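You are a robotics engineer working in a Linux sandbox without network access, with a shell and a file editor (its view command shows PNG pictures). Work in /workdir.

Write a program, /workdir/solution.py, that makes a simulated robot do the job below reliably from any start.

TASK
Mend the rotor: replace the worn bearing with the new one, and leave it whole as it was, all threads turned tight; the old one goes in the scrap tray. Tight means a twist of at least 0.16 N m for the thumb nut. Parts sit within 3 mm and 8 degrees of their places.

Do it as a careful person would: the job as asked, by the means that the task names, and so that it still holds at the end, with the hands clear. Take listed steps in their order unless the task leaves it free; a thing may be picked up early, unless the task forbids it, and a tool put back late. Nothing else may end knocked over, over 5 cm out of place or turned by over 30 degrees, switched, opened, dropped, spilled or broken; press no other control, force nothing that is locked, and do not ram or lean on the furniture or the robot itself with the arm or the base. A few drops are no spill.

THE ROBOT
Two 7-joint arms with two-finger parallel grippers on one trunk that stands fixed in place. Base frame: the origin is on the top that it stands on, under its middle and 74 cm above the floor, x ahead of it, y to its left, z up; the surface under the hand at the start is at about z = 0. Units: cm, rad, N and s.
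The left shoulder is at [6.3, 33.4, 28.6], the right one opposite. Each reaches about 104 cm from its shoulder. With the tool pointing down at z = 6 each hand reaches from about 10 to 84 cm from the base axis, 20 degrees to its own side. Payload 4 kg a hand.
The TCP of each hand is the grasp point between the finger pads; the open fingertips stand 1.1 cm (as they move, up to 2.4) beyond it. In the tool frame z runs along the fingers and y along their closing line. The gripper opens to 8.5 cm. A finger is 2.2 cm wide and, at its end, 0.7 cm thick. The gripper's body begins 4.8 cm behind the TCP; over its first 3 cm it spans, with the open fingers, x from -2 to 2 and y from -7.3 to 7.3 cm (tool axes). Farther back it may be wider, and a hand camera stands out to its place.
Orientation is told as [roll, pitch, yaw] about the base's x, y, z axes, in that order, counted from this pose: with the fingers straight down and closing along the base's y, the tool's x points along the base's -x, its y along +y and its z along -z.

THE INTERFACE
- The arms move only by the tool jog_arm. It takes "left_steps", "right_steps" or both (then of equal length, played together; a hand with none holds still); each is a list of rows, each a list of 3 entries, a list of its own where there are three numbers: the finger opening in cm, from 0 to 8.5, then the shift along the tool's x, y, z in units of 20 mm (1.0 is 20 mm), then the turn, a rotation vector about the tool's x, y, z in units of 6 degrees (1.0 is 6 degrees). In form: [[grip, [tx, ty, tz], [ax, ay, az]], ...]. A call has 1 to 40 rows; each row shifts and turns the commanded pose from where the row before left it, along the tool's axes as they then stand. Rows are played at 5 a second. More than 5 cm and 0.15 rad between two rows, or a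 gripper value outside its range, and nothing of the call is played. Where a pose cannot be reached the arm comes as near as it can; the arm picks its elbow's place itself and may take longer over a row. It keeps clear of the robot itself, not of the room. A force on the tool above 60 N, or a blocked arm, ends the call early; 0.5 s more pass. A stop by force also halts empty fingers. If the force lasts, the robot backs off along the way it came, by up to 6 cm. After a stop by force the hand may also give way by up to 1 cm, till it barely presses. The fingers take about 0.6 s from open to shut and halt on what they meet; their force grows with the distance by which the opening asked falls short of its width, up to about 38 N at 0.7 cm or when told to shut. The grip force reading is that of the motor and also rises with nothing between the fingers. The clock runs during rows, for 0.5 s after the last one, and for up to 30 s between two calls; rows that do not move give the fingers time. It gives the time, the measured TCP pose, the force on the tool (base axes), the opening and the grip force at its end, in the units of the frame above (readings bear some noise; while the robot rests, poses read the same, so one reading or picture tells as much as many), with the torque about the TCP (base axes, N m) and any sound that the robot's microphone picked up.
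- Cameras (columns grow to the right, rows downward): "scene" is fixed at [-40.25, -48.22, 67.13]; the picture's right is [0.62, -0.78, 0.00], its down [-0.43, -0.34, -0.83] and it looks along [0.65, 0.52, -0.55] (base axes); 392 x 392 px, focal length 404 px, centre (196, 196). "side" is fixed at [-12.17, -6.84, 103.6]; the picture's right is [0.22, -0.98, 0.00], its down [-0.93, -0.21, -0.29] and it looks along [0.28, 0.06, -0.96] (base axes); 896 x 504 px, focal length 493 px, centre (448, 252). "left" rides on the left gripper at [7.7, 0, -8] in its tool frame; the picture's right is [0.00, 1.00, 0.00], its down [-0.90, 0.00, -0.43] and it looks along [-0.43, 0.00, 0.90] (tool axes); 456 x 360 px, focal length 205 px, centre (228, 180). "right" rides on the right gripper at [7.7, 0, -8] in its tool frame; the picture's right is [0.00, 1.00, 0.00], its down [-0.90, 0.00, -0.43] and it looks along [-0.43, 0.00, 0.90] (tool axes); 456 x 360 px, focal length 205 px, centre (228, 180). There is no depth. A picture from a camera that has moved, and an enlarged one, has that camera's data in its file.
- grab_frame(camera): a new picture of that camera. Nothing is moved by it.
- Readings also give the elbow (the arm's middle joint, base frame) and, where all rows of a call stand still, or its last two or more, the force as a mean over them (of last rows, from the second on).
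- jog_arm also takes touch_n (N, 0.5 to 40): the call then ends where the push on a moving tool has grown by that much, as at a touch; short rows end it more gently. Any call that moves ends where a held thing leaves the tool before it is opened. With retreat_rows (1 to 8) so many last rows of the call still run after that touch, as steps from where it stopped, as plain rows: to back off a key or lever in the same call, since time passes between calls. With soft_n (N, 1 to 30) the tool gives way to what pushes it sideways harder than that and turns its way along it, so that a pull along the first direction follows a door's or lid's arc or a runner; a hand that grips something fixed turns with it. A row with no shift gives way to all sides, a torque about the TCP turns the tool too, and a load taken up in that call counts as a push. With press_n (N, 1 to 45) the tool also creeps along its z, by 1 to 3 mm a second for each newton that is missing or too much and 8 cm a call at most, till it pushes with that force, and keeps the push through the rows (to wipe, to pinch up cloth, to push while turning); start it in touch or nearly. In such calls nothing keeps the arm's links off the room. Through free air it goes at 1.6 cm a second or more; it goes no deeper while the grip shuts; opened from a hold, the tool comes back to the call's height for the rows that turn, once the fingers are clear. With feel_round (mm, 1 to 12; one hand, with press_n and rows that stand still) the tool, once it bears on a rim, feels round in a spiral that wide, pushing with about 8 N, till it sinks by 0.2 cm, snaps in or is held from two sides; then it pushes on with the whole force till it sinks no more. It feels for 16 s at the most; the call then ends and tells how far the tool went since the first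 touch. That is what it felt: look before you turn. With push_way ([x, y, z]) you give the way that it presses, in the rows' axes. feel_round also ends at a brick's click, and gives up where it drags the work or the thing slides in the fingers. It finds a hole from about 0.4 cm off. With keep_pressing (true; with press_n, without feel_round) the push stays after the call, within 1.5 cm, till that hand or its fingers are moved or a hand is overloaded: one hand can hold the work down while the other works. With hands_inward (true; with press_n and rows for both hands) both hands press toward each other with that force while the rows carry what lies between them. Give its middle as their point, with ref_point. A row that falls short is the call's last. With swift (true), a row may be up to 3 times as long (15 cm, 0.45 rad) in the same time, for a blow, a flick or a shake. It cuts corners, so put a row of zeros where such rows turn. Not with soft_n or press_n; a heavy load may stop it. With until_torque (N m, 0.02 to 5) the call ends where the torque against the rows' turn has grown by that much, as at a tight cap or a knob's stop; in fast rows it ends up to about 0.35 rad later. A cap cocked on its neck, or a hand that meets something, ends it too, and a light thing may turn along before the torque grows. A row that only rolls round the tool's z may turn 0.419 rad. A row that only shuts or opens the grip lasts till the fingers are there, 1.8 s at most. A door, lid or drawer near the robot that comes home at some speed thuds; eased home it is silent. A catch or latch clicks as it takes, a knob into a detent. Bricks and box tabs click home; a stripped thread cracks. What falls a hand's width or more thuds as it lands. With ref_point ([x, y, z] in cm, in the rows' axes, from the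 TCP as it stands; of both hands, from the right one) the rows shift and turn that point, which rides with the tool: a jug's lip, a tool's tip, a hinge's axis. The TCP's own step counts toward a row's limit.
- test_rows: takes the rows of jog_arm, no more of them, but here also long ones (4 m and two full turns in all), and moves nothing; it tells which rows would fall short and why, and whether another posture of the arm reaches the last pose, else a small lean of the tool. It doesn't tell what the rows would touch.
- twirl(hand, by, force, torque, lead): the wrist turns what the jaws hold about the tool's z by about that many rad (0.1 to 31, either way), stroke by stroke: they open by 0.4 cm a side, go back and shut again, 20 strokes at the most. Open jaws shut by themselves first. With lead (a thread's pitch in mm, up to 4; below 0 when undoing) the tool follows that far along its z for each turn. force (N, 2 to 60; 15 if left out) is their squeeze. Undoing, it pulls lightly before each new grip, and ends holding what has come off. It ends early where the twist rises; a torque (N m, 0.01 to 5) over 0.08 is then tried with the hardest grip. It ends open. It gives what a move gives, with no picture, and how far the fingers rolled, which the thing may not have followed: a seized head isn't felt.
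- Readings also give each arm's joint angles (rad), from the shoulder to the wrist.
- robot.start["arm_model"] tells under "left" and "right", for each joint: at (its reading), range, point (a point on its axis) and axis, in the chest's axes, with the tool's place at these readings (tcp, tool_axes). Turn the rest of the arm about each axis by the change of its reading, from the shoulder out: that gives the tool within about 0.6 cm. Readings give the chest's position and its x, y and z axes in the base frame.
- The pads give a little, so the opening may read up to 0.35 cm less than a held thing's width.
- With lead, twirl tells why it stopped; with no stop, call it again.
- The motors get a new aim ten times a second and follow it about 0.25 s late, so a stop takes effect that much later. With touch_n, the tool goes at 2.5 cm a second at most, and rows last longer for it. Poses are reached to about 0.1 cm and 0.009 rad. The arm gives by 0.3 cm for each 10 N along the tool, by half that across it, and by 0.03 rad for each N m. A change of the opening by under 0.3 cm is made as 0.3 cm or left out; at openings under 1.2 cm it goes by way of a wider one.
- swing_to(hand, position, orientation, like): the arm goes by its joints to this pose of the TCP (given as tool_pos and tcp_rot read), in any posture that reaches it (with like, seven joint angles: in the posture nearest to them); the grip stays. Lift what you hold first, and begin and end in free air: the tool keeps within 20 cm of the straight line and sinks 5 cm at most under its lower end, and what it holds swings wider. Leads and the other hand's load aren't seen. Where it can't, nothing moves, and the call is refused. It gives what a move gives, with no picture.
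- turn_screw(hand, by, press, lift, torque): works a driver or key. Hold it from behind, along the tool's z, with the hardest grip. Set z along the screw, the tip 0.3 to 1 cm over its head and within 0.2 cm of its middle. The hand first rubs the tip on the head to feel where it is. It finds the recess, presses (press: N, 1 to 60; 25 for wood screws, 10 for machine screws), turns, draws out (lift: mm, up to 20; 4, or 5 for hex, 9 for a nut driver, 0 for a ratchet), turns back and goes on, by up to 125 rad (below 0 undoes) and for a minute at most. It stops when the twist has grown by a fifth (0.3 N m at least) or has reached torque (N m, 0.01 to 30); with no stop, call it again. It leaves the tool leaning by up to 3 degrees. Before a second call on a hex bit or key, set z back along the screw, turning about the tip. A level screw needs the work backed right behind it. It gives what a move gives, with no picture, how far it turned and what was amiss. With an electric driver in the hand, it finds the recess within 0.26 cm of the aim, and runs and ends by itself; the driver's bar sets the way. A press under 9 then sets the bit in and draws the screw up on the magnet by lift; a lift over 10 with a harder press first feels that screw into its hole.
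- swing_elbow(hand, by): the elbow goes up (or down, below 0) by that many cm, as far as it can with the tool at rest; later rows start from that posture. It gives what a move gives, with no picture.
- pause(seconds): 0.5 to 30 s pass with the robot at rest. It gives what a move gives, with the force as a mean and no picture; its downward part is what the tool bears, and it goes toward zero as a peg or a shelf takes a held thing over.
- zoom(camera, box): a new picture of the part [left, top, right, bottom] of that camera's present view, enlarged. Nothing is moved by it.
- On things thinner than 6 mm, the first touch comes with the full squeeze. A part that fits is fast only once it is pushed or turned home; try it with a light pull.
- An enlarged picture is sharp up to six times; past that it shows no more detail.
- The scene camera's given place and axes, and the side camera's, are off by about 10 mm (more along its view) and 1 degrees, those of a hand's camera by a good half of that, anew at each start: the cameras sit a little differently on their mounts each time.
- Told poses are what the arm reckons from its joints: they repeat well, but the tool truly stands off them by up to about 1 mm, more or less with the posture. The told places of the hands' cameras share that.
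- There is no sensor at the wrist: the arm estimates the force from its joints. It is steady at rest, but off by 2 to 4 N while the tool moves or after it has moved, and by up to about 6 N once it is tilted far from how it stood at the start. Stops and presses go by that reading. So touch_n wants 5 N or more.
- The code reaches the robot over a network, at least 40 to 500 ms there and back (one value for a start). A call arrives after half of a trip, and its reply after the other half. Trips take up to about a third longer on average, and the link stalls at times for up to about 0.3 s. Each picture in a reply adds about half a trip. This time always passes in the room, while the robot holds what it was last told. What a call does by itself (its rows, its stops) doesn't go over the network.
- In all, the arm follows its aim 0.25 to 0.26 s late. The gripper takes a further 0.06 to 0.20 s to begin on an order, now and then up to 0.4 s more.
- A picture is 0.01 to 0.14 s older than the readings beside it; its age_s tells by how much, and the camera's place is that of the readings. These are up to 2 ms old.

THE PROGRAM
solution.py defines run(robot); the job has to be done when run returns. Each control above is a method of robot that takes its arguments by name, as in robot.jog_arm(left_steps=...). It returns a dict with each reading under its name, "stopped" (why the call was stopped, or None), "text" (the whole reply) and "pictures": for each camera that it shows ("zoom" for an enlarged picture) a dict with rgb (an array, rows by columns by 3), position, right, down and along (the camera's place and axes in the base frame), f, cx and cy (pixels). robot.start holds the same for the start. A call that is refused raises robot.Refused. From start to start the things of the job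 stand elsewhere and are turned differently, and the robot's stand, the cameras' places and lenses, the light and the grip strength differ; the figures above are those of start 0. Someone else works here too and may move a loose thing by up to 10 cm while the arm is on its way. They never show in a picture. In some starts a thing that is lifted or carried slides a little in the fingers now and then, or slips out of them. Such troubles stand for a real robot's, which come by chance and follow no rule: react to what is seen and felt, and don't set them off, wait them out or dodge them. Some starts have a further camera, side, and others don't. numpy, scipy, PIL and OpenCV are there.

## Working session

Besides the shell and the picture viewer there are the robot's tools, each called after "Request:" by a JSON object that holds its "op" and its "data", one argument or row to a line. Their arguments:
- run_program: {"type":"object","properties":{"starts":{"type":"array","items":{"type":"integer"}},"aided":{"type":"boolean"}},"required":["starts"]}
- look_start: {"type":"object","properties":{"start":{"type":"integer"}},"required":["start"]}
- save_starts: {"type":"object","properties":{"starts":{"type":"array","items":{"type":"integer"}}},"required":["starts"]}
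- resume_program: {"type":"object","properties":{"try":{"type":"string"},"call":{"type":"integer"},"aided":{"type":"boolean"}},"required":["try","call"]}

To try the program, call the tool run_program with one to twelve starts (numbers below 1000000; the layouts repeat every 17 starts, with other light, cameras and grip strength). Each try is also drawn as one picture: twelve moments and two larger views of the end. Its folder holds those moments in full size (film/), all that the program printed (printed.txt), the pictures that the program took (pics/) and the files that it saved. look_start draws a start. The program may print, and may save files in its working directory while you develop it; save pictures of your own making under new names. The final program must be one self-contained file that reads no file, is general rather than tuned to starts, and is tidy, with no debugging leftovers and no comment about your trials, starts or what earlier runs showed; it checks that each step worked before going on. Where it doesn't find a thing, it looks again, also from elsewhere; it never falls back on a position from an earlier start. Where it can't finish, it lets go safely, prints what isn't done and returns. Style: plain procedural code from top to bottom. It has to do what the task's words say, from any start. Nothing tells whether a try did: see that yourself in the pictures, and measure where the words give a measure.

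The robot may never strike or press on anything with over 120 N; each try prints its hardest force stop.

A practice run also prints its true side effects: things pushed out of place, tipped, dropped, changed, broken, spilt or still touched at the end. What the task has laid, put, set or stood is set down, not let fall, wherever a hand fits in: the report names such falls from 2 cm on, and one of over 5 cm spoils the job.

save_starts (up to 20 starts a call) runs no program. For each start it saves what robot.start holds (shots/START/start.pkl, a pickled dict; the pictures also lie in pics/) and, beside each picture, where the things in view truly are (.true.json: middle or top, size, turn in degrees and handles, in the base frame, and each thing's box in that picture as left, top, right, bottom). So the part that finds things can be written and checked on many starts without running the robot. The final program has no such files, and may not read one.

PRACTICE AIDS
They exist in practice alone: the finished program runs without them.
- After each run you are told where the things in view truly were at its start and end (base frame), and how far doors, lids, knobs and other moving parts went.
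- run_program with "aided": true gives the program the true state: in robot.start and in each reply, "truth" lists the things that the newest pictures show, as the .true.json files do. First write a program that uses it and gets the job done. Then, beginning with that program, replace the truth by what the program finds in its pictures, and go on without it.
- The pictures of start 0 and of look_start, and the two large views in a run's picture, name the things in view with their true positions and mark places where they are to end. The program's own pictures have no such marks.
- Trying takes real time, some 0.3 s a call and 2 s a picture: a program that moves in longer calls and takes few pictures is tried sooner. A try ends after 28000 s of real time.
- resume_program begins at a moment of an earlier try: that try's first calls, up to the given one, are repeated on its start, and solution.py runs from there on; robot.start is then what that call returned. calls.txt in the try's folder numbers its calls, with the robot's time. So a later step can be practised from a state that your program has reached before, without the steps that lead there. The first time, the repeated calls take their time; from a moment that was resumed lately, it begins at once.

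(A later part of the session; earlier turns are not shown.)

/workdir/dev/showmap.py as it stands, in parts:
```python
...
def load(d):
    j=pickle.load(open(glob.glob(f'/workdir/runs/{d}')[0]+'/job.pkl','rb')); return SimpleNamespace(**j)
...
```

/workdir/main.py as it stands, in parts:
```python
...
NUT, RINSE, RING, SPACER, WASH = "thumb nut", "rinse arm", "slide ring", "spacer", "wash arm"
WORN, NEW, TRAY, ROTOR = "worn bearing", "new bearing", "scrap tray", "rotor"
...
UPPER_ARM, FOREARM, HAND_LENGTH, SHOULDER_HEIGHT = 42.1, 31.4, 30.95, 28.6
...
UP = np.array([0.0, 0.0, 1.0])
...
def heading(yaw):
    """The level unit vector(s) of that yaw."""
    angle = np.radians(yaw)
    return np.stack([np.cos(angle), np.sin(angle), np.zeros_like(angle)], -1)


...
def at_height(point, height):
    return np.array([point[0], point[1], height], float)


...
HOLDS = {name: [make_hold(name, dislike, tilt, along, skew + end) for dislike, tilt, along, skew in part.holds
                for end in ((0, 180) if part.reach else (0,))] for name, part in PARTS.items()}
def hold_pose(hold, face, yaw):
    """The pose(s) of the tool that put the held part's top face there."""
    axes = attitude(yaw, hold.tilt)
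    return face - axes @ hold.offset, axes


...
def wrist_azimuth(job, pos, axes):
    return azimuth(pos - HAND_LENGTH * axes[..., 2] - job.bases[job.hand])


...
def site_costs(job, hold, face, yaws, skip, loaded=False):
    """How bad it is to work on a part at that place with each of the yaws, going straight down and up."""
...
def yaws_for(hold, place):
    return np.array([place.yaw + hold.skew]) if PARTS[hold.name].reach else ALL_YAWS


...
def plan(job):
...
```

View /tmp/a.png

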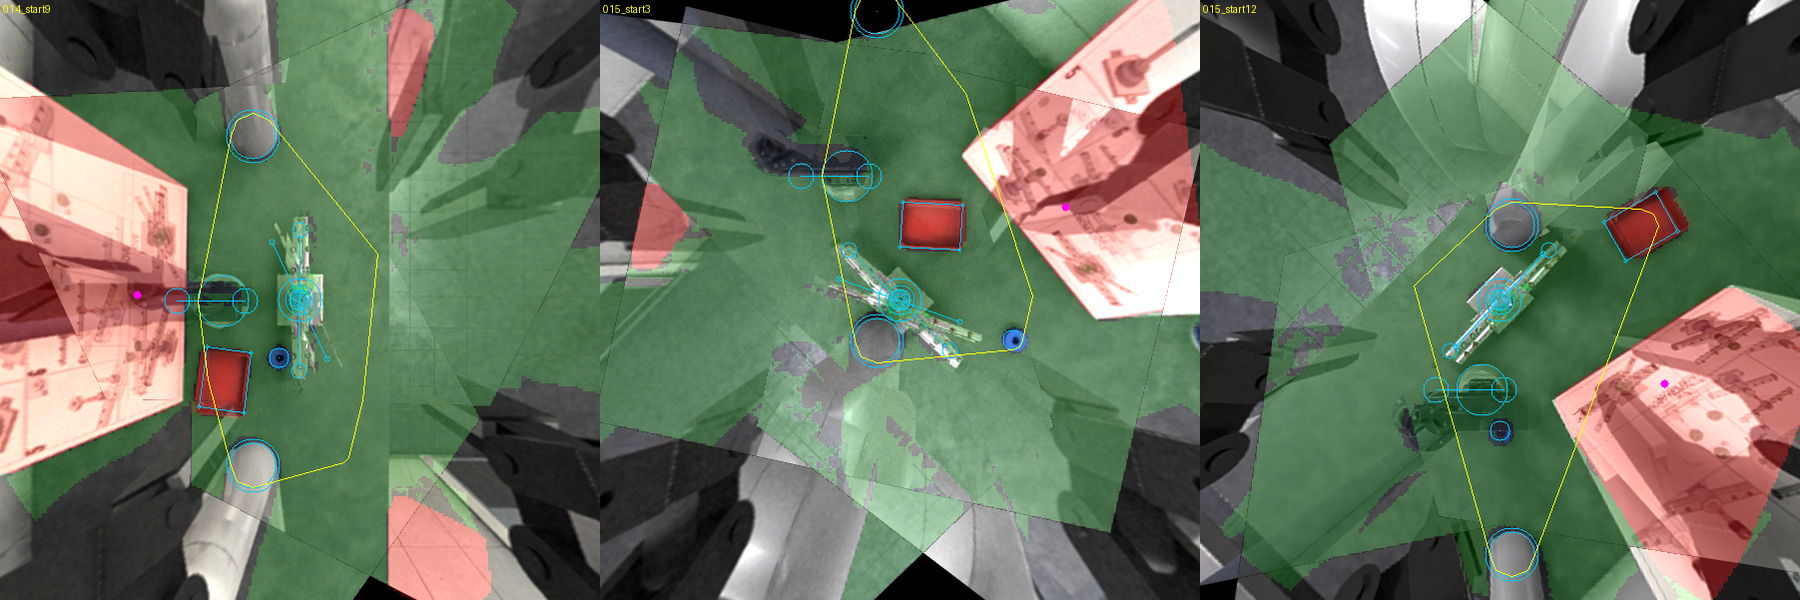

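```bash
cd /workdir; cut -c1-230 runs/mock_start3/log.txt | sed -n '/carry(rinse arm, lay_aside)/,$p' | grep -v "find_face\|arm_yaw" | head -90
```

```text
 225.3 #186  carry(rinse arm, lay_aside)
 225.3 #186    take(rinse arm)
 225.3 #186      pick(rinse arm)
 225.3 #187               test: (joint at its end)
 225.3 #188               test: (joint at its end)
 225.3 #189               test: (joint at its end)
 225.3 #189          approach(<hold rinse arm t-30 a0 s202>, [ 10.48 -24.92  12.1 ], [182.5], [rotor]) -> None q=[ 1.52  0.46  0.16  1.94 -2.07 -0.51  1.37]
 225.3 #190               test: (joint at its end)
 225.3 #191               test: (joint at its end)
 225.3 #192          approach(<hold rinse arm t-40 a0 s202>, [ 10.48 -24.92  12.1 ], [182.5], [rotor]) -> 182.50 q=[ 1.52  0.46  0.16  1.94 -2.07 -0.51  1.37]
 225.3 #192        choose_hold(rinse arm, <place [ 10.48 -24.92  12.1 ] -19.5>, [rotor]) -> <hold rinse arm t-40 a0 s202> 
 225.3 #193             test: (joint at its end)
 225.3 #194             test: (joint at its end)
 230.4 #197             elbow [18.9, 27.3, 68.3] -> [9.4, 24.9, 69.7] dp [0. 0. 0.] dt 2.0 [ 0.47  0.35 -0.93  2.34  0.29 -0.06  0.18] [ 1.23  0.21  0.    2.37  1.39 -0.33 -0.96] []
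 234.2 #199        approach(<hold rinse arm t-40 a0 s202>, [ 10.48 -24.92  12.1 ], [182.5], [rotor], 3.20) -> 182.50 q=[ 1.14  0.94 -0.02  1.07  2.51 -1.45 -1.02]
 237.3 #203        grip(<hold rinse arm t-40 a0 s202>) -> True p=[ 11.33 -24.89  13.03] F=[0. 0. 0.] M=[0.  0.  0.3] w=3.4 g=30.0 
 239.0 #204        end pick -> True 
 239.0 #204    lay_aside()
 239.0 #205             test: (joint at its end)
 239.0 #206             test: (joint at its end)
 239.0 #207             test: (joint at its end)
 239.0 #207        approach(<hold rinse arm t-30 a0 s202>, [ 42.48 -32.92   2.  ], [337.], [rinse arm]) -> None q=[ 1.15  0.9  -0.02  1.04  2.51 -1.51 -1.06]
 239.0 #208        approach(<hold rinse arm t-30 a0 s202>, [ 38.48 -36.92   2.  ], [292.], [rinse arm]) -> 292.00 q=[ 1.15  0.9  -0.02  1.04  2.51 -1.51 -1.06]
 239.0 #209        approach(<hold rinse arm t-40 a0 s202>, [ 38.48 -36.92   2.  ], [292.], [rinse arm]) -> 292.00 q=[ 1.15  0.9  -0.02  1.04  2.51 -1.51 -1.06]
 239.0 #209      choose_spot(rinse arm) -> None <place [ 38.48 -36.92   2.  ] 90.0>
 245.1 #212           elbow [10.2, 5.1, 59.8] -> [17.9, 9.2, 61.1] dp [0. 0. 0.] dt 2.0 [ 1.44  0.73  0.54  1.5   2.11 -0.44 -2.27] [ 1.13  0.69  0.    1.49  3.   -0.27 -2.95] []
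 246.9 #214      approach(<hold rinse arm t-40 a0 s202>, [ 38.48 -36.92   2.  ], [292.], [rinse arm], 3.30) -> 292.00 q=[ 1.09  0.97 -0.05  1.41  2.99 -0.07 -2.91]
 250.9 #216      lower(2.93) -> -0.00 p=[ 38.16 -36.14   2.93] F=[0. 0. 0.] M=[0.  0.  0.3] w=3.4 g=30.0 
 251.6 #217      let_go() -> None Mz=0.0 rinse arm: 
 253.5 #218      end lay_aside -> True 
 253.5 #218  carry(slide ring, lay_aside)
 253.5 #218    take(slide ring)
 253.5 #218      pick(slide ring)
 253.5 #219          approach(<hold slide ring t-40 a0 s0>, [ 10.48 -24.92  10.1 ], <(24,)>, [rotor]) -> 240.00 q=[ 1.12  0.77  0.01  1.33  2.99 -0.35 -2.95]
 253.5 #219        choose_hold(slide ring, <place [ 10.48 -24.92  10.1 ] 0.0>, [rotor]) -> <hold slide ring t-40 a0 s0> 
 257.0 #222             elbow [28.1, 9.6, 55.7] -> [21.2, 6.3, 57.3] dp [0. 0. 0.] dt 2.0 [ 0.83  0.88 -0.49  1.2   3.01 -0.58 -2.31] [ 1.07  0.82  0.    1.21  2.4  -0.69 -1.93] []
 260.7 #224             elbow [17.9, 15.5, 65.0] -> [13.6, 14.1, 65.4] dp [0. 0. 0.] dt 2.0 [ 1.    0.53 -0.31  1.84  2.25 -0.47 -1.53] [ 1.21  0.51  0.    1.85  2.05 -0.59 -1.38] []
 261.4 #225        approach(<hold slide ring t-40 a0 s0>, [ 10.48 -24.92  10.1 ], <(24,)>, [rotor], 3.20) -> 240.00 q=[ 1.16  0.59 -0.08  1.89  1.9  -0.51 -1.18]
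 264.5 #228        grip(<hold slide ring t-40 a0 s0>) -> True p=[ 10.88 -24.23  11.85] F=[0. 0. 0.] M=[0.  0.  0.3] w=4.0 g=30.0 
 266.4 #229        end pick -> True 
 266.4 #229    lay_aside()
 266.4 #230           test: (joint at its end)
 269.5 #232        SWING OUT OF RANGE [ 1.56  0.83  0.67  1.35  2.26 -0.48 -2.63] [ 1.22  0.76 -0.    1.34  3.37 -0.36 -3.46]
 269.5 #232           REFUSED swing_to range
 270.6 #233        SWING OUT OF RANGE [ 1.84  0.88  0.98  1.46  2.34 -0.51 -3.07] [ 1.32  0.71 -0.    1.44  3.91 -0.49 -4.28]
 270.6 #233           REFUSED swing_to range
 271.7 #234        SWING OUT OF RANGE [ 2.08  0.7   1.03  1.86  2.35 -0.31 -3.03] [ 1.42  0.51 -0.    1.84  4.27 -0.44 -4.75]
 271.7 #234           REFUSED swing_to range
 272.4 #235        SWING OUT OF RANGE [ 2.19  0.65  1.07  1.98  2.36 -0.25 -3.04] [ 1.47  0.45 -0.    1.95  4.37 -0.45 -4.89]
 272.4 #235           REFUSED swing_to range
 273.7 #236      approach(<hold slide ring t-40 a0 s0>, [ 24.48 -20.92   0.8 ], <(24,)>, [slide ring], 3.30) -> 315.00 q=[ 1.72  0.78  0.35  2.05  2.3   0.28 -3.01]
 277.7 #238      lower(2.55) -> -0.00 p=[ 23.91 -20.35   2.55] F=[0. 0. 0.] M=[0.  0.  0.3] w=4.0 g=30.0 
 278.4 #239      let_go() -> None Mz=0.0 slide ring: 
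 280.3 #240      end lay_aside -> True 
 280.3 #240  carry(spacer, lay_aside)
 280.3 #240    take(spacer)
 280.3 #240      pick(spacer)
 280.3 #241          approach(<hold spacer t-40 a0 s0>, [ 10.48 -24.92   9.3 ], <(24,)>, [rotor]) -> 240.00 q=[ 2.22  0.68  1.14  1.98  2.22 -0.29 -2.92]
 280.3 #241        choose_hold(spacer, <place [ 10.48 -24.92   9.3 ] 0.0>, [rotor]) -> <hold spacer t-40 a0 s0> 
 281.4 #243          SWING OUT OF RANGE [ 1.95  0.85  1.07  1.61  2.21 -0.48 -2.95] [ 1.35  0.64 -0.    1.59  4.04 -0.46 -4.43]
 281.4 #243             REFUSED swing_to range
 282.5 #244          SWING OUT OF RANGE [ 1.7   0.91  0.91  1.33  2.17 -0.56 -2.77] [ 1.25  0.77 -0.    1.31  3.62 -0.42 -3.81]
 282.5 #244             REFUSED swing_to range
 285.6 #246             elbow [10.6, 2.7, 57.5] -> [18.5, 6.8, 59.0] dp [0. 0. 0.] dt 2.0 [ 1.44  0.81  0.56  1.35  2.06 -0.58 -2.16] [ 1.14  0.76  0.    1.33  2.77 -0.38 -2.62] []
 289.5 #248             elbow [27.9, 11.1, 57.0] -> [20.7, 7.6, 58.7] dp [0. 0. 0.] dt 2.0 [ 0.81  0.84 -0.5   1.3   2.81 -0.7  -1.92] [ 1.06  0.77  0.    1.31  2.31 -0.84 -1.61] []
 291.7 #250        approach(<hold spacer t-40 a0 s0>, [ 10.48 -24.92   9.3 ], <(24,)>, [rotor], 3.20) -> 240.00 q=[ 1.02  0.64 -0.27  1.9   1.95 -0.39 -1.18]
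 294.8 #253        grip(<hold spacer t-40 a0 s0>) -> True p=[ 10.92 -24.16  10.43] F=[0. 0. 0.] M=[0.  0.  0.3] w=2.7 g=30.0 
 296.7 #254        end pick -> True 
 296.7 #254    lay_aside()
 301.2 #257           elbow [-3.8, 20.4, 67.5] -> [6.5, 20.9, 68.9] dp [0. 0. 0.] dt 2.0 [ 2.28  0.38  0.9   2.26  0.24 -0.   -0.71] [ 1.58  0.29 -0.    2.24 -1.53 -0.33  1.1 ] []
 305.6 #259      approach(<hold spacer t-40 a0 s0>, [18.48  1.08  2.  ], <(24,)>, [spacer], 3.30) -> 45.00 q=[ 1.7   0.82  0.12  1.79 -2.72 -1.1   0.46]
 309.6 #261      lower(3.13) -> 0.00 p=[17.85  0.45  3.13] F=[0. 0. 0.] M=[0.  0.  0.3] w=2.7 g=30.0 
 310.3 #262      let_go() -> None Mz=0.0 spacer: 
 312.0 #263      end lay_aside -> True 
 312.0 #263  carry(wash arm, lay_aside)
 312.0 #263    take(wash arm)
 312.0 #263      pick(wash arm)
 312.0 #264          approach(<hold wash arm t-18 a3.6 s0>, [ 10.48 -24.92   7.3 ], [-45.], [rotor]) -> -45.00 q=[ 1.7   0.58  0.12  1.71 -2.73 -1.4   0.59]
 312.0 #264        choose_hold(wash arm, <place [ 10.48 -24.92   7.3 ] -45.0>, [rotor]) -> <hold wash arm t-18 a3.6 s0> 
 316.9 #267             elbow [9.0, 10.9, 64.3] -> [4.3, 11.6, 64.8] dp [0. 0. 0.] dt 2.0 [ 1.46  0.56 -0.34  1.56 -2.59 -0.93  1.89] [ 1.67  0.54 -0.    1.56 -2.82 -0.87  2.06] []
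 317.8 #268        approach(<hold wash arm t-18 a3.6 s0>, [ 10.48 -24.92   7.3 ], [-45.], [rotor], 3.20) -> -45.00 q=[ 1.7   0.66  0.04  1.67 -2.78 -0.65  1.98]
 320.9 #272        grip(<hold wash arm t-18 a3.6 s0>) -> True p=[  7.64 -22.09   7.71] F=[0. 0. 0.] M=[0.  0.  0.3] w=3.3 g=30.0 
 323.0 #273        end pick -> True 
 323.0 #273    lay_aside()
 323.0 #274           test: (joint at its end)
 323.0 #275           test: (joint at its end)
 323.0 #276           test: (joint at its end)
 323.0 #277           test: (joint at its end)
 323.0 #278        LIMIT [ 1.99  0.06  0.42  1.95 -2.94 -1.37  0.73]
 327.6 #282           test: (joint at its end)
```

```bash
cd /workdir; for r in 015_start3 015_start20; do echo == $r; grep "approach.*3\.[23]0)\|approach.*2\.00)\|elbow\|!!\|choose_sp\|choose_str\|carry(" runs/$r/log.txt | sed -n '/choose_str/,$p' | cut -c1-210 | sed 's/  */ /g' | head -48; done; python3 -c "
import pickle;st=pickle.load(open('shots/3/start.pkl','rb'));print(st['arm_model']['left'])"
```

```text
== 015_start3
 66.7 #68 choose_strokes() -> None <hold thumb nut t-40 a0 s0> [-175.57 -55.57]
 75.4 #73 choose_spot(wash arm) -> None <place [ 4.48 13.08 2.6 ] 150.0>
 80.6 #76 elbow [16.09, 25.19, 68.7] -> [11.9, 24.51, 69.42] dp [ 0. 0.03 -0.06] dt 1.9 [ 0.71 0.32 -0.76 2.08 0.05 0.49 0.49] [ 1.02 0.26 -0.37 2.09 -0.26 0.5 0.79] []
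 84.8 #78 elbow [25.71, 6.1, 54.29] -> [21.0, 5.09, 56.19] dp [-0.04 0.04 0.02] dt 1.7 [ 0.96 0.92 -0.63 1.05 -0.03 1.35 1.71] [ 1.1 0.86 -0.29 1.07 -0.3 1.37 1.87] []
 85.7 #80 choose_spot(rinse arm) -> None <place [ 26.48 -28.92 2. ] 90.0>
 96.0 #95 choose_spot(thumb nut) -> None <place [ 20.48 -20.92 1.7 ] 0.0>
 105.4 #105 !! jog_arm ['the left forearm leant on something, up to 32 N', 'stopped in row 6 (left hand): the arm was blocked (forearm on something outside); the commanded pose is now the measured o
 106.6 #107 !! jog_arm ['the left forearm leant on something, up to 46 N', 'stopped in row 3 (left hand): the arm was blocked (forearm on something outside); the commanded pose is now the measured o
 110.2 #109 !! jog_arm ['the left forearm leant on something, up to 10 N']
 116.0 #111 elbow [13.2, 25.61, 69.39] -> [7.61, 25.72, 69.99] dp [-0. 0. 0.02] dt 2.5 [ 0.87 0.26 -0.77 2.23 0.95 0.93 -2.15] [ 1.42 0.18 -0.12 2.25 0.81 0.79 -1.99] ['hardest press o
 119.7 #113 approach(<hold slide ring t-30 a0 s0>, [24.57 17.36 0.8 ], <(24,)>, [thumb nut,rinse arm,slide ring], 2.00) -> 45.00 q=[ 1.45 0.63 0.19 2.42 0.78 0.5 -2.83]
 132.8 #122 choose_spot(slide ring) -> None <place [18.48 15.08 0.8 ] 0.0>
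 143.6 #132 approach(<hold slide ring t-30 a0 s0>, [ 38.18 -23.6 0.8 ], <(24,)>, [thumb nut,rinse arm,slide ring], 2.00) -> 0.00 q=[ 1.38 0.98 0.17 1.31 0.53 0.78 -1.67]
 157.3 #139 elbow [25.11, 17.81, 62.8] -> [21.58, 17.51, 64.49] dp [-0.08 0.04 -0.05] dt 2.9 [ 0.7 0.63 -0.9 1.95 1.06 0.2 -0.5 ] [ 0.81 0.56 -0.72 1.95 0.34 0.12 0.18] ['hardest press of
 158.2 #141 choose_spot(spacer) -> None <place [ 34.48 -24.92 2. ] 0.0>
 158.2 #141 carry(thumb nut, lay_aside)
 163.1 #144 elbow [28.58, 18.19, 60.9] -> [25.41, 17.7, 62.71] dp [0. 0.01 0.02] dt 2.2 [ 0.61 0.71 -0.97 1.86 0.43 0.27 0.36] [ 0.7 0.64 -0.81 1.86 -0.02 0.26 0.77] ['hardest press of b
 164.0 #145 approach(<hold thumb nut t-40 a0 s0>, [ 10.48 -24.92 13.9 ], -115.57, [rotor], 2.00) -> -115.57 q=[ 0.71 0.68 -0.79 1.9 -0. 0.18 0.78]
 411.5 #257 approach(<hold thumb nut t-40 a0 s0>, [ 20.48 -20.92 1.7 ], <(24,)>, [thumb nut], 3.30) -> 285.00 q=[ 1.84 0.84 0.76 2.2 -2.41 0.66 2.17]
 420.4 #262 carry(rinse arm, lay_aside)
 427.3 #267 approach(<hold rinse arm t-30 a0 s202>, [ 10.48 -24.92 12.1 ], [182.5], [rotor], 3.20) -> 182.50 q=[ 1.31 0.87 0.19 1.12 -0.64 1.41 2.12]
 442.1 #276 elbow [1.1, 6.38, 60.8] -> [7.8, 9.3, 63.3] dp [-0.01 0.01 0.04] dt 2.2 [ 1.78 0.69 0.85 1.6 -0.89 0.64 0.62] [ 1.52 0.59 0.39 1.59 -0.41 0.49 0.25] ['hardest press of base, t
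 443.5 #277 approach(<hold rinse arm t-30 a0 s202>, [ 26.48 -28.92 2. ], [292.], [rinse arm], 3.30) -> 292.00 q=[ 1.37 0.8 0.17 1.7 -0.48 0.15 0.35]
 451.3 #281 carry(slide ring, lay_aside)
 455.2 #285 elbow [18.99, 17.21, 65.31] -> [16.79, 16.79, 65.9] dp [ 0.02 -0.01 -0.03] dt 1.8 [ 0.91 0.52 -0.56 1.95 -0.45 0.12 0.94] [ 1.01 0.49 -0.41 1.95 -0.89 0.17 1.35] ['hardest press 
 456.2 #286 approach(<hold slide ring t-40 a0 s0>, [ 10.48 -24.92 10.1 ], <(24,)>, [rotor], 3.20) -> 255.00 q=[ 0.87 0.64 -0.64 1.99 -0.9 -0.03 1.46]
 465.8 #292 !! jog_arm ['the left upper arm leant on something, up to 85 N', 'stopped in row 6 (left hand): the arm was blocked (upper arm on something outside); the commanded pose is now the measured
 468.4 #294 !! jog_arm ['the left upper arm leant on something, up to 10 N']
 470.6 #295 elbow [13.69, 14.67, 65.69] -> [5.9, 16.51, 67.3] dp [-0.02 -0.02 0.01] dt 2.2 [ 1.21 0.5 -0.68 2.02 -1.67 -0.75 1.22] [ 1.61 0.41 -0.13 2.03 -1.83 -0.49 1.3 ] ['hardest press of b
 476.5 #298 approach(<hold slide ring t-40 a0 s0>, [18.48 15.08 0.8 ], <(24,)>, [slide ring], 3.30) -> 60.00 q=[ 1.61 0.73 0.13 2.16 -2.76 -0.88 0.27]
 483.4 #302 carry(spacer, lay_aside)
 492.3 #308 elbow [17.91, 17.1, 65.69] -> [15.88, 16.7, 66.08] dp [ 0.02 0.03 -0.03] dt 1.9 [ 0.96 0.5 -0.49 1.95 -0.65 0.15 1.13] [ 1.05 0.48 -0.35 1.96 -0.98 0.2 1.42] ['hardest press o
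 493.3 #309 approach(<hold spacer t-40 a0 s0>, [ 10.48 -24.92 9.3 ], <(24,)>, [rotor], 3.20) -> 255.00 q=[ 0.82 0.7 -0.72 2. -0.99 -0.1 1.58]
 502.9 #316 elbow [17.4, 21.21, 67.3] -> [11.89, 20.1, 68.19] dp [-0.04 0.02 0.01] dt 2.0 [ 0.84 0.41 -0.59 2.14 -1.38 -0.31 1.35] [ 1.18 0.35 -0.15 2.15 -1.2 -0.14 1.12] ['hardest press of b
 506.0 #318 approach(<hold spacer t-40 a0 s0>, [ 34.48 -24.92 2. ], <(24,)>, [spacer], 3.30) -> 330.00 q=[ 1.47 0.85 0.18 1.72 -1.81 -0.39 1.07]
 512.8 #322 carry(wash arm, lay_aside)
 517.5 #326 elbow [10.79, 10.28, 63.7] -> [8.21, 10.69, 64.2] dp [0.03 0.06 0. ] dt 1.3 [ 1.39 0.59 -0.43 1.51 -2.6 -0.98 1.92] [ 1.5 0.56 -0.24 1.52 -2.72 -0.95 2.01] ['hardest press of ba
 518.5 #327 approach(<hold wash arm t-15 a3.6 s0>, [ 10.48 -24.92 7.3 ], [-45.], [rotor], 3.20) -> -45.00 q=[ 1.54 0.68 -0.18 1.62 -2.66 -0.73 1.92]
 526.1 #333 approach(<hold wash arm t-15 a3.6 s0>, [ 4.48 13.08 2.6 ], [150.], [wash arm], 3.30) -> None q=[ 1.49 0.57 -0.25 1.5 -2.73 -0.96 2. ]
 526.1 #334 choose_spot(wash arm) -> None <place [22.48 9.08 2.6 ] 45.0>
 533.1 #338 approach(<hold wash arm t-15 a3.6 s0>, [22.48 9.08 2.6 ], [45.], [wash arm], 3.30) -> 45.00 q=[ 1.37 0.52 0.05 2.22 -2.77 -0.57 0.71]
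 540.2 #342 carry(worn bearing, scrap)
 550.5 #348 elbow [19.7, 17.2, 65.11] -> [17.9, 17.0, 65.72] dp [0.03 0. 0.04] dt 1.8 [ 0.89 0.53 -0.59 1.94 -0.27 0.13 0.76] [ 0.96 0.5 -0.49 1.95 -0.65 0.15 1.12] ['hardest press of bas
 551.8 #349 approach(<hold worn bearing t-40 a0 s0>, [ 10.48 -24.92 4.7 ], <(24,)>, [rotor], 3.20) -> 255.00 q=[ 0.82 0.82 -0.73 2.02 -0.63 -0.21 1.28]
 568.5 #361 approach(<hold worn bearing t-40 a0 s0>, [16.87 -9.96 1.6 ], <(24,)>, [], 3.30) -> 315.00 q=[ 1.51 0.7 -0.25 2.39 -1.06 -0.8 0.2 ]
 580.2 #368 elbow [17.2, 20.98, 67.31] -> [11.99, 20.51, 68.31] dp [0.05 0.03 0.07] dt 2.0 [ 0.86 0.41 -0.7 1.67 -2.86 -1.16 2.29] [ 1.17 0.34 -0.26 1.68 -3.05 -1.13 2.48] ['hardest press of ba
 581.0 #370 carry(new bearing, mount)
 586.9 #374 approach(<hold new bearing t-40 a0 s0>, [ 33.17 -32.77 1.2 ], <(24,)>, [new bearing], 3.20) -> 315.00 q=[ 1.55 0.94 0.37 1.58 -2.22 -0.12 1.62]
== 015_start20
 72.8 #70 choose_strokes() -> None <hold thumb nut t-40 a0 s0> [-175.69 -55.69]
 83.7 #75 choose_spot(wash arm) -> None <place [ 4.36 13.08 2.6 ] 150.0>
 89.5 #78 elbow [15.9, 25.18, 68.7] -> [10.91, 24.4, 69.49] dp [-0.02 -0.01 -0.03] dt 2.1 [ 0.72 0.31 -0.75 2.08 0.02 0.49 0.52] [ 1.11 0.24 -0.27 2.09 -0.32 0.5 0.85] []
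 93.9 #80 elbow [24.4, 5.71, 54.79] -> [20.4, 4.8, 56.31] dp [-0.04 0.03 -0.06] dt 1.6 [ 1. 0.91 -0.53 1.05 -0.11 1.36 1.77] [ 1.12 0.85 -0.25 1.07 -0.33 1.38 1.9 ] []
 94.9 #82 choose_spot(rinse arm) -> None <place [ 26.36 -28.92 2. ] 90.0>
 108.0 #97 choose_spot(thumb nut) -> None <place [ 20.36 -20.92 1.7 ] 0.0>
 119.7 #108 elbow [8.49, 9.52, 63.4] -> [5.39, 10.28, 63.99] dp [0.03 0.01 0.01] dt 1.5 [ 1.49 0.6 -0.41 1.61 -0.36 1. 1.78] [ 1.62 0.57 -0.19 1.61 -0.49 1.05 1.89] []
 121.3 #109 approach(<hold slide ring t-30 a0 s0>, [-18.01 -10.18 0.8 ], <(24,)>, [thumb nut,rinse arm,slide ring], 2.00) -> 165.00 q=[ 1.59 0.84 -0.23 1.73 -0.56 0.72 2.09]
 132.8 #117 choose_spot(slide ring) -> None <place [-13.64 -8.92 0.8 ] 0.0>
 144.2 #127 approach(<hold slide ring t-30 a0 s0>, [-16.31 -22.44 0.8 ], <(24,)>, [thumb nut,rinse arm,slide ring], 2.00) -> 210.00 q=[ 1.62 0.83 -0.19 1.73 -0.8 0.36 1.61]
 154.6 #134 choose_spot(spacer) -> None <place [-13.64 -18.92 2. ] 0.0>
 154.6 #134 carry(thumb nut, lay_aside)
 158.0 #137 approach(<hold thumb nut t-40 a0 s0>, [ 10.36 -24.92 13.9 ], -115.69, [rotor], 2.00) -> -115.69 q=[ 1.16 0.53 -0.11 1.92 -1.21 0.44 1.84]
 436.4 #260 approach(<hold thumb nut t-40 a0 s0>, [ 20.36 -20.92 1.7 ], <(24,)>, [thumb nut], 3.30) -> 285.00 q=[ 1.85 0.84 0.77 2.21 -2.41 0.68 2.18]
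 445.0 #264 carry(rinse arm, lay_aside)
 450.8 #269 approach(<hold rinse arm t-30 a0 s202>, [ 10.36 -24.92 12.1 ], [182.], [rotor], 3.20) -> 182.00 q=[ 1.33 0.87 0.23 1.12 -0.67 1.42 2.13]
 466.2 #278 elbow [1.01, 6.12, 60.62] -> [7.6, 9.3, 63.3] dp [0.02 0.01 0.04] dt 2.3 [ 1.78 0.69 0.85 1.6 -0.9 0.65 0.62] [ 1.53 0.59 0.4 1.59 -0.41 0.49 0.25] []
 467.7 #279 approach(<hold rinse arm t-30 a0 s202>, [ 26.36 -28.92 2. ], [292.], [rinse arm], 3.30) -> 292.00 q=[ 1.38 0.8 0.17 1.7 -0.48 0.14 0.35]
 475.3 #283 carry(slide ring, lay_aside)
 479.5 #287 elbow [18.6, 17.19, 65.5] -> [16.7, 16.82, 65.9] dp [-0. -0.02 -0.03] dt 1.9 [ 0.93 0.51 -0.53 1.94 -0.46 0.15 0.94] [ 1.02 0.48 -0.41 1.95 -0.88 0.17 1.33] []
 480.6 #288 approach(<hold slide ring t-40 a0 s0>, [ 10.36 -24.92 10.1 ], <(24,)>, [rotor], 3.20) -> 255.00 q=[ 0.87 0.64 -0.64 2. -0.89 -0.03 1.43]
 491.7 #295 elbow [20.31, 16.1, 64.42] -> [15.09, 15.21, 65.59] dp [-0.03 -0.03 0.04] dt 1.8 [ 0.9 0.56 -0.6 1.89 -0.62 0.62 1.71] [ 1.13 0.5 -0.27 1.89 -0.85 0.74 1.91] []
 495.1 #297 elbow [12.7, 9.59, 62.91] -> [9.49, 9.6, 63.39] dp [-0.04 -0.01 0.02] dt 1.4 [ 1.31 0.62 -0.38 1.68 -0.53 1.07 2.07] [ 1.44 0.6 -0.18 1.68 -0.64 1.14 2.15] []
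 496.6 #298 approach(<hold slide ring t-40 a0 s0>, [-13.64 -8.92 0.8 ], <(24,)>, [slide ring], 3.30) -> 165.00 q=[ 1.42 0.86 -0.21 1.76 -0.7 0.86 2.38]
 504.1 #302 carry(spacer, lay_aside)
 510.7 #307 approach(<hold spacer t-40 a0 s0>, [ 10.36 -24.92 9.3 ], <(24,)>, [rotor], 3.20) -> 225.00 q=[ 1.14 0.69 -0.02 1.74 -1.05 0.74 2.02]
 521.5 #314 approach(<hold spacer t-40 a0 s0>, [-13.64 -18.92 2. ], <(24,)>, [spacer], 3.30) -> 210.00 q=[ 1.2 0.88 -0.6 1.95 -1.26 0.16 2.32]
 528.9 #318 carry(wash arm, lay_aside)
 537.0 #323 elbow [-6.2, 11.1, 62.41] -> [1.21, 11.2, 64.29] dp [-0.03 0.02 0.03] dt 2.2 [ 2.11 0.63 0.75 1.55 -0.31 0.92 -0.55] [ 1.81 0.56 0.26 1.52 0.07 0.9 -0.85] []
 538.1 #324 !! jog_arm ['left hand out of reach, approached as far as the arm can: row 2 (row 2: the arm would meet the other arm; short by 4.3 cm and 0.0 rad)']
 538.1 #324 approach(<hold wash arm t-15 a3.6 s0>, [ 10.36 -24.92 7.3 ], [-45.5], [rotor], 3.20) -> None q=[ 1.81 0.61 0.25 1.58 0.07 0.79 -0.86]
 542.7 #329 approach(<hold wash arm t-15 a3.6 s0>, [ 10.36 -24.92 7.3 ], [-45.5], [rotor], 3.20) -> -45.50 q=[ 1.79 0.67 0.23 1.64 0.08 0.66 -0.89]
 548.8 #334 !! jog_arm ['left hand out of reach, approached as far as the arm can: row 4 (row 4: the arm would meet the other arm; short by 0.6 cm and 0.0 rad)']
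 556.5 #338 !! jog_arm ['left hand out of reach, approached as far as the arm can: row 3 (row 3: the arm would meet the other arm; short by 1.0 cm and 0.0 rad)']
 557.5 #339 !! jog_arm ['left hand out of reach, approached as far as the arm can: row 1 (row 1: the arm would meet the other arm; short by 1.5 cm and 0.0 rad)']
 559.2 #342 !! jog_arm ['left hand out of reach, approached as far as the arm can: row 1 (row 1: the arm would meet the other arm; short by 1.5 cm and 0.0 rad)']
 560.2 #343 !! jog_arm ['left hand out of reach, approached as far as the arm can: row 1 (row 1: the arm would meet the other arm; short by 1.5 cm and 0.0 rad)']
 561.2 #344 !! jog_arm ['left hand out of reach, approached as far as the arm can: row 1 (row 1: the arm would meet the other arm; short by 1.5 cm and 0.0 rad)']
 562.2 #345 !! jog_arm ['left hand out of reach, approached as far as the arm can: row 1 (row 1: the arm would meet the other arm; short by 1.5 cm and 0.0 rad)']
 563.1 #346 !! jog_arm ['left hand out of reach, approached as far as the arm can: row 1 (row 1: the arm would meet the other arm; short by 1.5 cm and 0.0 rad)']
 564.1 #347 !! jog_arm ['left hand out of reach, approached as far as the arm can: row 1 (row 1: the arm would meet the other arm; short by 1.5 cm and 0.0 rad)']
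 565.0 #348 !! jog_arm ['left hand out of reach, approached as far as the arm can: row 1 (row 1: the arm would meet the other arm; short by 1.5 cm and 0.0 rad)']
{'at': [0.588, 0.76323, -0.1419, 0.65834, 0.09931, 1.72351, 2.46545], 'range': [[-3.05433, 3.05433], [-2.19911, 2.19911], [-3.05433, 3.05433], [0.03491, 2.53073], [-3.05433, 3.05433], [-2.04204, 2.04204], [-3.05433, 3.05433]], 'point': [[6.0, 33.0, -12.83], [6.3, 33.45, 0.0], [18.75, 25.91, 15.2], [30.45, 17.35, 30.47], [46.12, 3.98, 33.72], [54.27, -2.58, 35.34], [54.28, -2.6, 18.59]], 'axis': [[0.0, 0.0, -1.0], [0.5547, 0.8321, 0.0], [0.5752, -0.3835, 0.7226], [0.6342, 0.767, -0.0978], [0.7711, -0.6181, 0.1529], [0.6254, 0.7803, 0.0002], [0.0007, -0.0003, -1.0]], 'slides': [False, False, False, False, False, False, False], 'tcp': [54.29, -2.6, 4.39], 'tool_axes': [[-1.0, -0.0004, -0.0007], [-0.0004, 1.0, -0.0003], [0.0007, -0.0003, -1.0]]}
```

```bash
cd /workdir; cat dev/ld.py; cat > /tmp/w.py <<'E'
exec(open('/workdir/dev/ld.py').read())
import pickle
def wrist(job,pos,axes):
    shoulder = at_height(job.bases[job.hand], SHOULDER_HEIGHT)
    wr = pos - HAND_LENGTH * axes[:, :, 2]
    span, facing = np.linalg.norm(wr - shoulder, axis=1), wrist_azimuth(job, pos, axes)
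    slope = np.arcsin((wr - shoulder)[:, 2] / span) + np.arccos(np.clip((UPPER_ARM ** 2 + span ** 2 - FOREARM ** 2) / (2 * UPPER_ARM * span), -1, 1))
    elbow = shoulder + UPPER_ARM * (heading(facing) * np.cos(slope)[:, None] + UP * np.sin(slope)[:, None])
    fore=(wr-elbow)/np.linalg.norm(wr-elbow,axis=1)[:,None]
    side=heading(facing-90)
    F=np.stack([np.cross(side,fore),side,fore],-1)
    e=Rotation.from_matrix(F.transpose(0,2,1)@axes*[-1,-1,1]).as_euler('ZYZ',degrees=True)
    F=np.stack([-np.cross(side,fore),-side,fore],-1)
    e=Rotation.from_matrix(F.transpose(0,2,1)@axes*[-1,-1,1]).as_euler('ZYZ',degrees=True)
    return e
job=SimpleNamespace(**pickle.load(open('runs/mock_start3/plan.pkl','rb')))
np.set_printoptions(precision=0,suppress=True,linewidth=220)
yaws=np.arange(-200,40,10.)
print('yaw ',yaws)
for name in (NUT,SPACER,WORN):
  for hold in HOLDS[name]:
    pos,axes=hold_pose(hold,job.seats[name].face,yaws)
    e=wrist(job,pos,axes); c=site_costs(job,hold,job.seats[name].face,yaws,[ROTOR])
    print(name,hold.tilt); print(' cost',np.minimum(c,99)); print(' b   ',e[:,0]); print(' bend',e[:,1]); print(' q7  ',e[:,2])
for name in (RINSE,WASH):
  for hold in HOLDS[name]:
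    y=yaws_for(hold,job.seats[name]); pos,axes=hold_pose(hold,job.seats[name].face,y); c=site_costs(job,hold,job.seats[name].face,y,[ROTOR])
    if c[0]<50: print(name,hold.tilt,hold.along,hold.skew,y,c,wrist(job,pos,axes))
E
python3 /tmp/w.py
```

```text
import pickle, json, glob, re, sys
import numpy as np
from PIL import Image
sys.path.insert(0,'/workdir')
for n in ('a_head','b_see','c_plan','d_job'): exec(open(f'/workdir/src/{n}.py').read())
np.set_printoptions(precision=2,suppress=True,linewidth=200)
def ldjob(run):
    d=pickle.load(open(f'/workdir/runs/{run}/job.pkl','rb')); return SimpleNamespace(**d)
def ldview(job,run,num):
    f=glob.glob(f'/workdir/runs/{run}/pics/{num:03d}_*.png')[0] if isinstance(num,int) else num
    p=json.load(open(f[:-4]+'.json')); p['rgb']=np.array(Image.open(f).convert('RGB'))
    cam=f[:-4].split('_')[-1]
    return make_view(job,p,job.hand if cam=='zoom' else cam)
yaw  [-200. -190. -180. -170. -160. -150. -140. -130. -120. -110. -100.  -90.  -80.  -70.  -60.  -50.  -40.  -30.  -20.  -10.    0.   10.   20.   30.]
thumb nut 0
 cost [70. 69. 68. 72. 76. 80. 81. 84. 90. 85. 81. 80. 77. 73. 69. 69. 70. 71. 70. 69. 67. 66. 66. 68.]
 b    [ 0. -0.  0.  0.  0. -0.  0.  0. -0.  0. -0.  0. -0.  0. -0.  0.  0.  0.  0.  0.  0.  0.  0.  0.]
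 bend [66. 66. 66. 66. 66. 66. 66. 66. 66. 66. 66. 66. 66. 66. 66. 66. 66. 66. 66. 66. 66. 66. 66. 66.]
 q7   [ 114.  104.   94.   84.   74.   64.   54.   44.   34.   24.   14.    4.   -6.  -16.  -26.  -36.  -46.  -56.  -66.  -76.  -86.  -96. -106. -116.]
thumb nut -30
 cost [56. 53.  2.  2.  2.  2.  3. 53. 53. 53.  5.  5.  5.  3.  2.  3. 55. 59. 64. 69. 74. 78. 83. 94.]
 b    [-24. -26. -29. -31. -34. -37. -40. -42. -43. -42. -35. -14.  17.  36.  43.  43.  42.  40.  37.  34.  31.  28.  26.  23.]
 bend [94. 86. 78. 70. 63. 55. 47. 39. 31. 24. 17. 13. 13. 18. 25. 32. 40. 48. 56. 64. 71. 79. 87. 94.]
 q7   [ 130.  124.  119.  113.  108.  102.   96.   89.   81.   69.   51.   19.  -24.  -54.  -71.  -82.  -90.  -97. -103. -109. -114. -119. -125. -130.]
thumb nut -40
 cost [55.  3.  2.  1.  1.  1.  0.  0.  0.  1.  3.  6.  6.  4.  2.  2. 53. 55. 60. 67. 75. 82. 90. 97.]
 b    [ -30.  -33.  -36.  -40.  -44.  -50.  -56.  -64.  -74.  -87. -108. -150.  143.  105.   86.   73.   63.   55.   49.   44.   40.   36.   33.   30.]
 bend [104.  94.  84.  75.  66.  57.  48.  40.  31.  23.  15.   9.   9.  16.  24.  32.  41.  49.  58.  67.  76.  85.  95. 105.]
 q7   [ 130.  127.  124.  121.  118.  116.  115.  114.  114.  117.  126.  155. -150. -124. -116. -114. -114. -115. -117. -119. -121. -124. -127. -130.]
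spacer 0
 cost [69. 68. 68. 72. 76. 80. 81. 84. 90. 85. 81. 80. 77. 73. 69. 68. 69. 69. 69. 68. 67. 66. 66. 68.]
 b    [ 0. -0.  0.  0.  0.  0. -0.  0. -0.  0. -0.  0. -0.  0. -0. -0.  0. -0.  0. -0.  0.  0.  0.  0.]
 bend [60. 60. 60. 60. 60. 60. 60. 60. 60. 60. 60. 60. 60. 60. 60. 60. 60. 60. 60. 60. 60. 60. 60. 60.]
 q7   [ 114.  104.   94.   84.   74.   64.   54.   44.   34.   24.   14.    4.   -6.  -16.  -26.  -36.  -46.  -56.  -66.  -76.  -86.  -96. -106. -116.]
spacer -30
 cost [56.  2.  1.  1.  2.  2.  3. 53. 53. 54.  6.  7.  7.  5.  2.  2. 54. 58. 63. 68. 73. 78. 83. 94.]
 b    [-23. -26. -29. -33. -36. -40. -44. -48. -53. -56. -55. -32.  38.  55.  56.  52.  48.  44.  40.  36.  32.  29.  26.  23.]
 bend [89. 81. 73. 66. 58. 50. 42. 35. 27. 19. 12.  6.  6. 13. 20. 28. 35. 43. 51. 59. 66. 74. 82. 89.]
 q7   [ 132.  127.  122.  117.  112.  107.  102.   97.   91.   84.   72.   37.  -44.  -74.  -85.  -92.  -98. -103. -108. -112. -117. -122. -127. -133.]
spacer -40
 cost [55.  2.  1.  1.  1.  1.  0.  0.  0.  1.  3.  6.  6.  4.  1.  2. 53. 55. 58. 66. 74. 81. 90. 97.]
 b    [ -30.  -33.  -37.  -41.  -46.  -53.  -61.  -72.  -86. -105. -131. -164.  160.  128.  103.   84.   70.   60.   52.   46.   41.   36.   33.   30.]
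 bend [100.  90.  80.  71.  62.  54.  45.  37.  30.  23.  19.  16.  16.  19.  24.  31.  38.  46.  55.  63.  72.  81.  91. 101.]
 q7   [ 132.  129.  127.  125.  123.  122.  122.  124.  128.  136.  150.  170. -167. -148. -135. -127. -123. -122. -122. -123. -125. -127. -130. -133.]
worn bearing 0
 cost [50 50 50 50 50 50 50 50 50 50 50 50 50 50 50 50 50 50 50 50 50 50 50 50]
 b    [ 0. -0. -0. -0.  0. -0.  0.  0. -0.  0. -0.  0. -0.  0. -0.  0.  0.  0.  0.  0.  0.  0.  0.  0.]
 bend [54. 54. 54. 54. 54. 54. 54. 54. 54. 54. 54. 54. 54. 54. 54. 54. 54. 54. 54. 54. 54. 54. 54. 54.]
 q7   [ 114.  104.   94.   84.   74.   64.   54.   44.   34.   24.   14.    4.   -6.  -16.  -26.  -36.  -46.  -56.  -66.  -76.  -86.  -96. -106. -116.]
worn bearing -30
 cost [57. 53.  2.  2.  2.  2.  3. 53. 53. 55. 57.  8.  7.  5.  3. 53. 56. 61. 66. 71. 76. 79. 82. 94.]
 b    [ -24.  -27.  -30.  -34.  -38.  -43.  -49.  -56.  -64.  -74.  -88. -121.  114.   86.   73.   63.   55.   48.   43.   38.   34.   30.   26.   23.]
 bend [84. 77. 69. 61. 54. 46. 38. 31. 24. 17. 10.  4.  4. 11. 17. 24. 32. 39. 47. 55. 62. 70. 77. 85.]
 q7   [ 134.  129.  124.  120.  116.  112.  109.  106.  104.  103.  105.  126. -121. -105. -103. -104. -106. -109. -112. -116. -120. -125. -129. -134.]
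worn bearing -40
 cost [56. 53.  2.  2.  1.  2.  2.  2.  0.  1.  3.  6.  6.  4.  2.  3. 54. 56. 61. 69. 77. 84. 90. 97.]
 b    [ -30.  -33.  -37.  -42.  -48.  -56.  -66.  -79.  -97. -119. -143. -169.  166.  140.  116.   95.   78.   65.   55.   48.   42.   37.   33.   29.]
 bend [96. 86. 77. 68. 59. 51. 43. 36. 30. 26. 24. 23. 23. 24. 26. 30. 36. 43. 51. 60. 69. 78. 87. 97.]
 q7   [ 135.  132.  130.  128.  127.  127.  129.  133.  141.  151.  163.  175. -174. -162. -150. -140. -133. -129. -127. -127. -128. -130. -132. -135.]
rinse arm -30 0 202 [182.] [2.] [[-30.  74. 119.]]
rinse arm -40 0 202 [182.] [2.] [[-37.  80. 124.]]
rinse arm -30 3.5 0 [-20.] [3.] [[  37.   56. -108.]]
rinse arm -30 3.5 180 [160.] [2.] [[-23.  97. 130.]]
wash arm 0 -3.8 180 [135.] [9.] [[ -0.  52. 137.]]
wash arm -18 3.6 0 [-45.] [1.] [[ 26.  33. -72.]]
wash arm 15 -3.6 180 [135.] [1.] [[ 20.  36. 115.]]
wash arm -25 3.4 0 [-45.] [0.] [[ 44.  30. -91.]]
```

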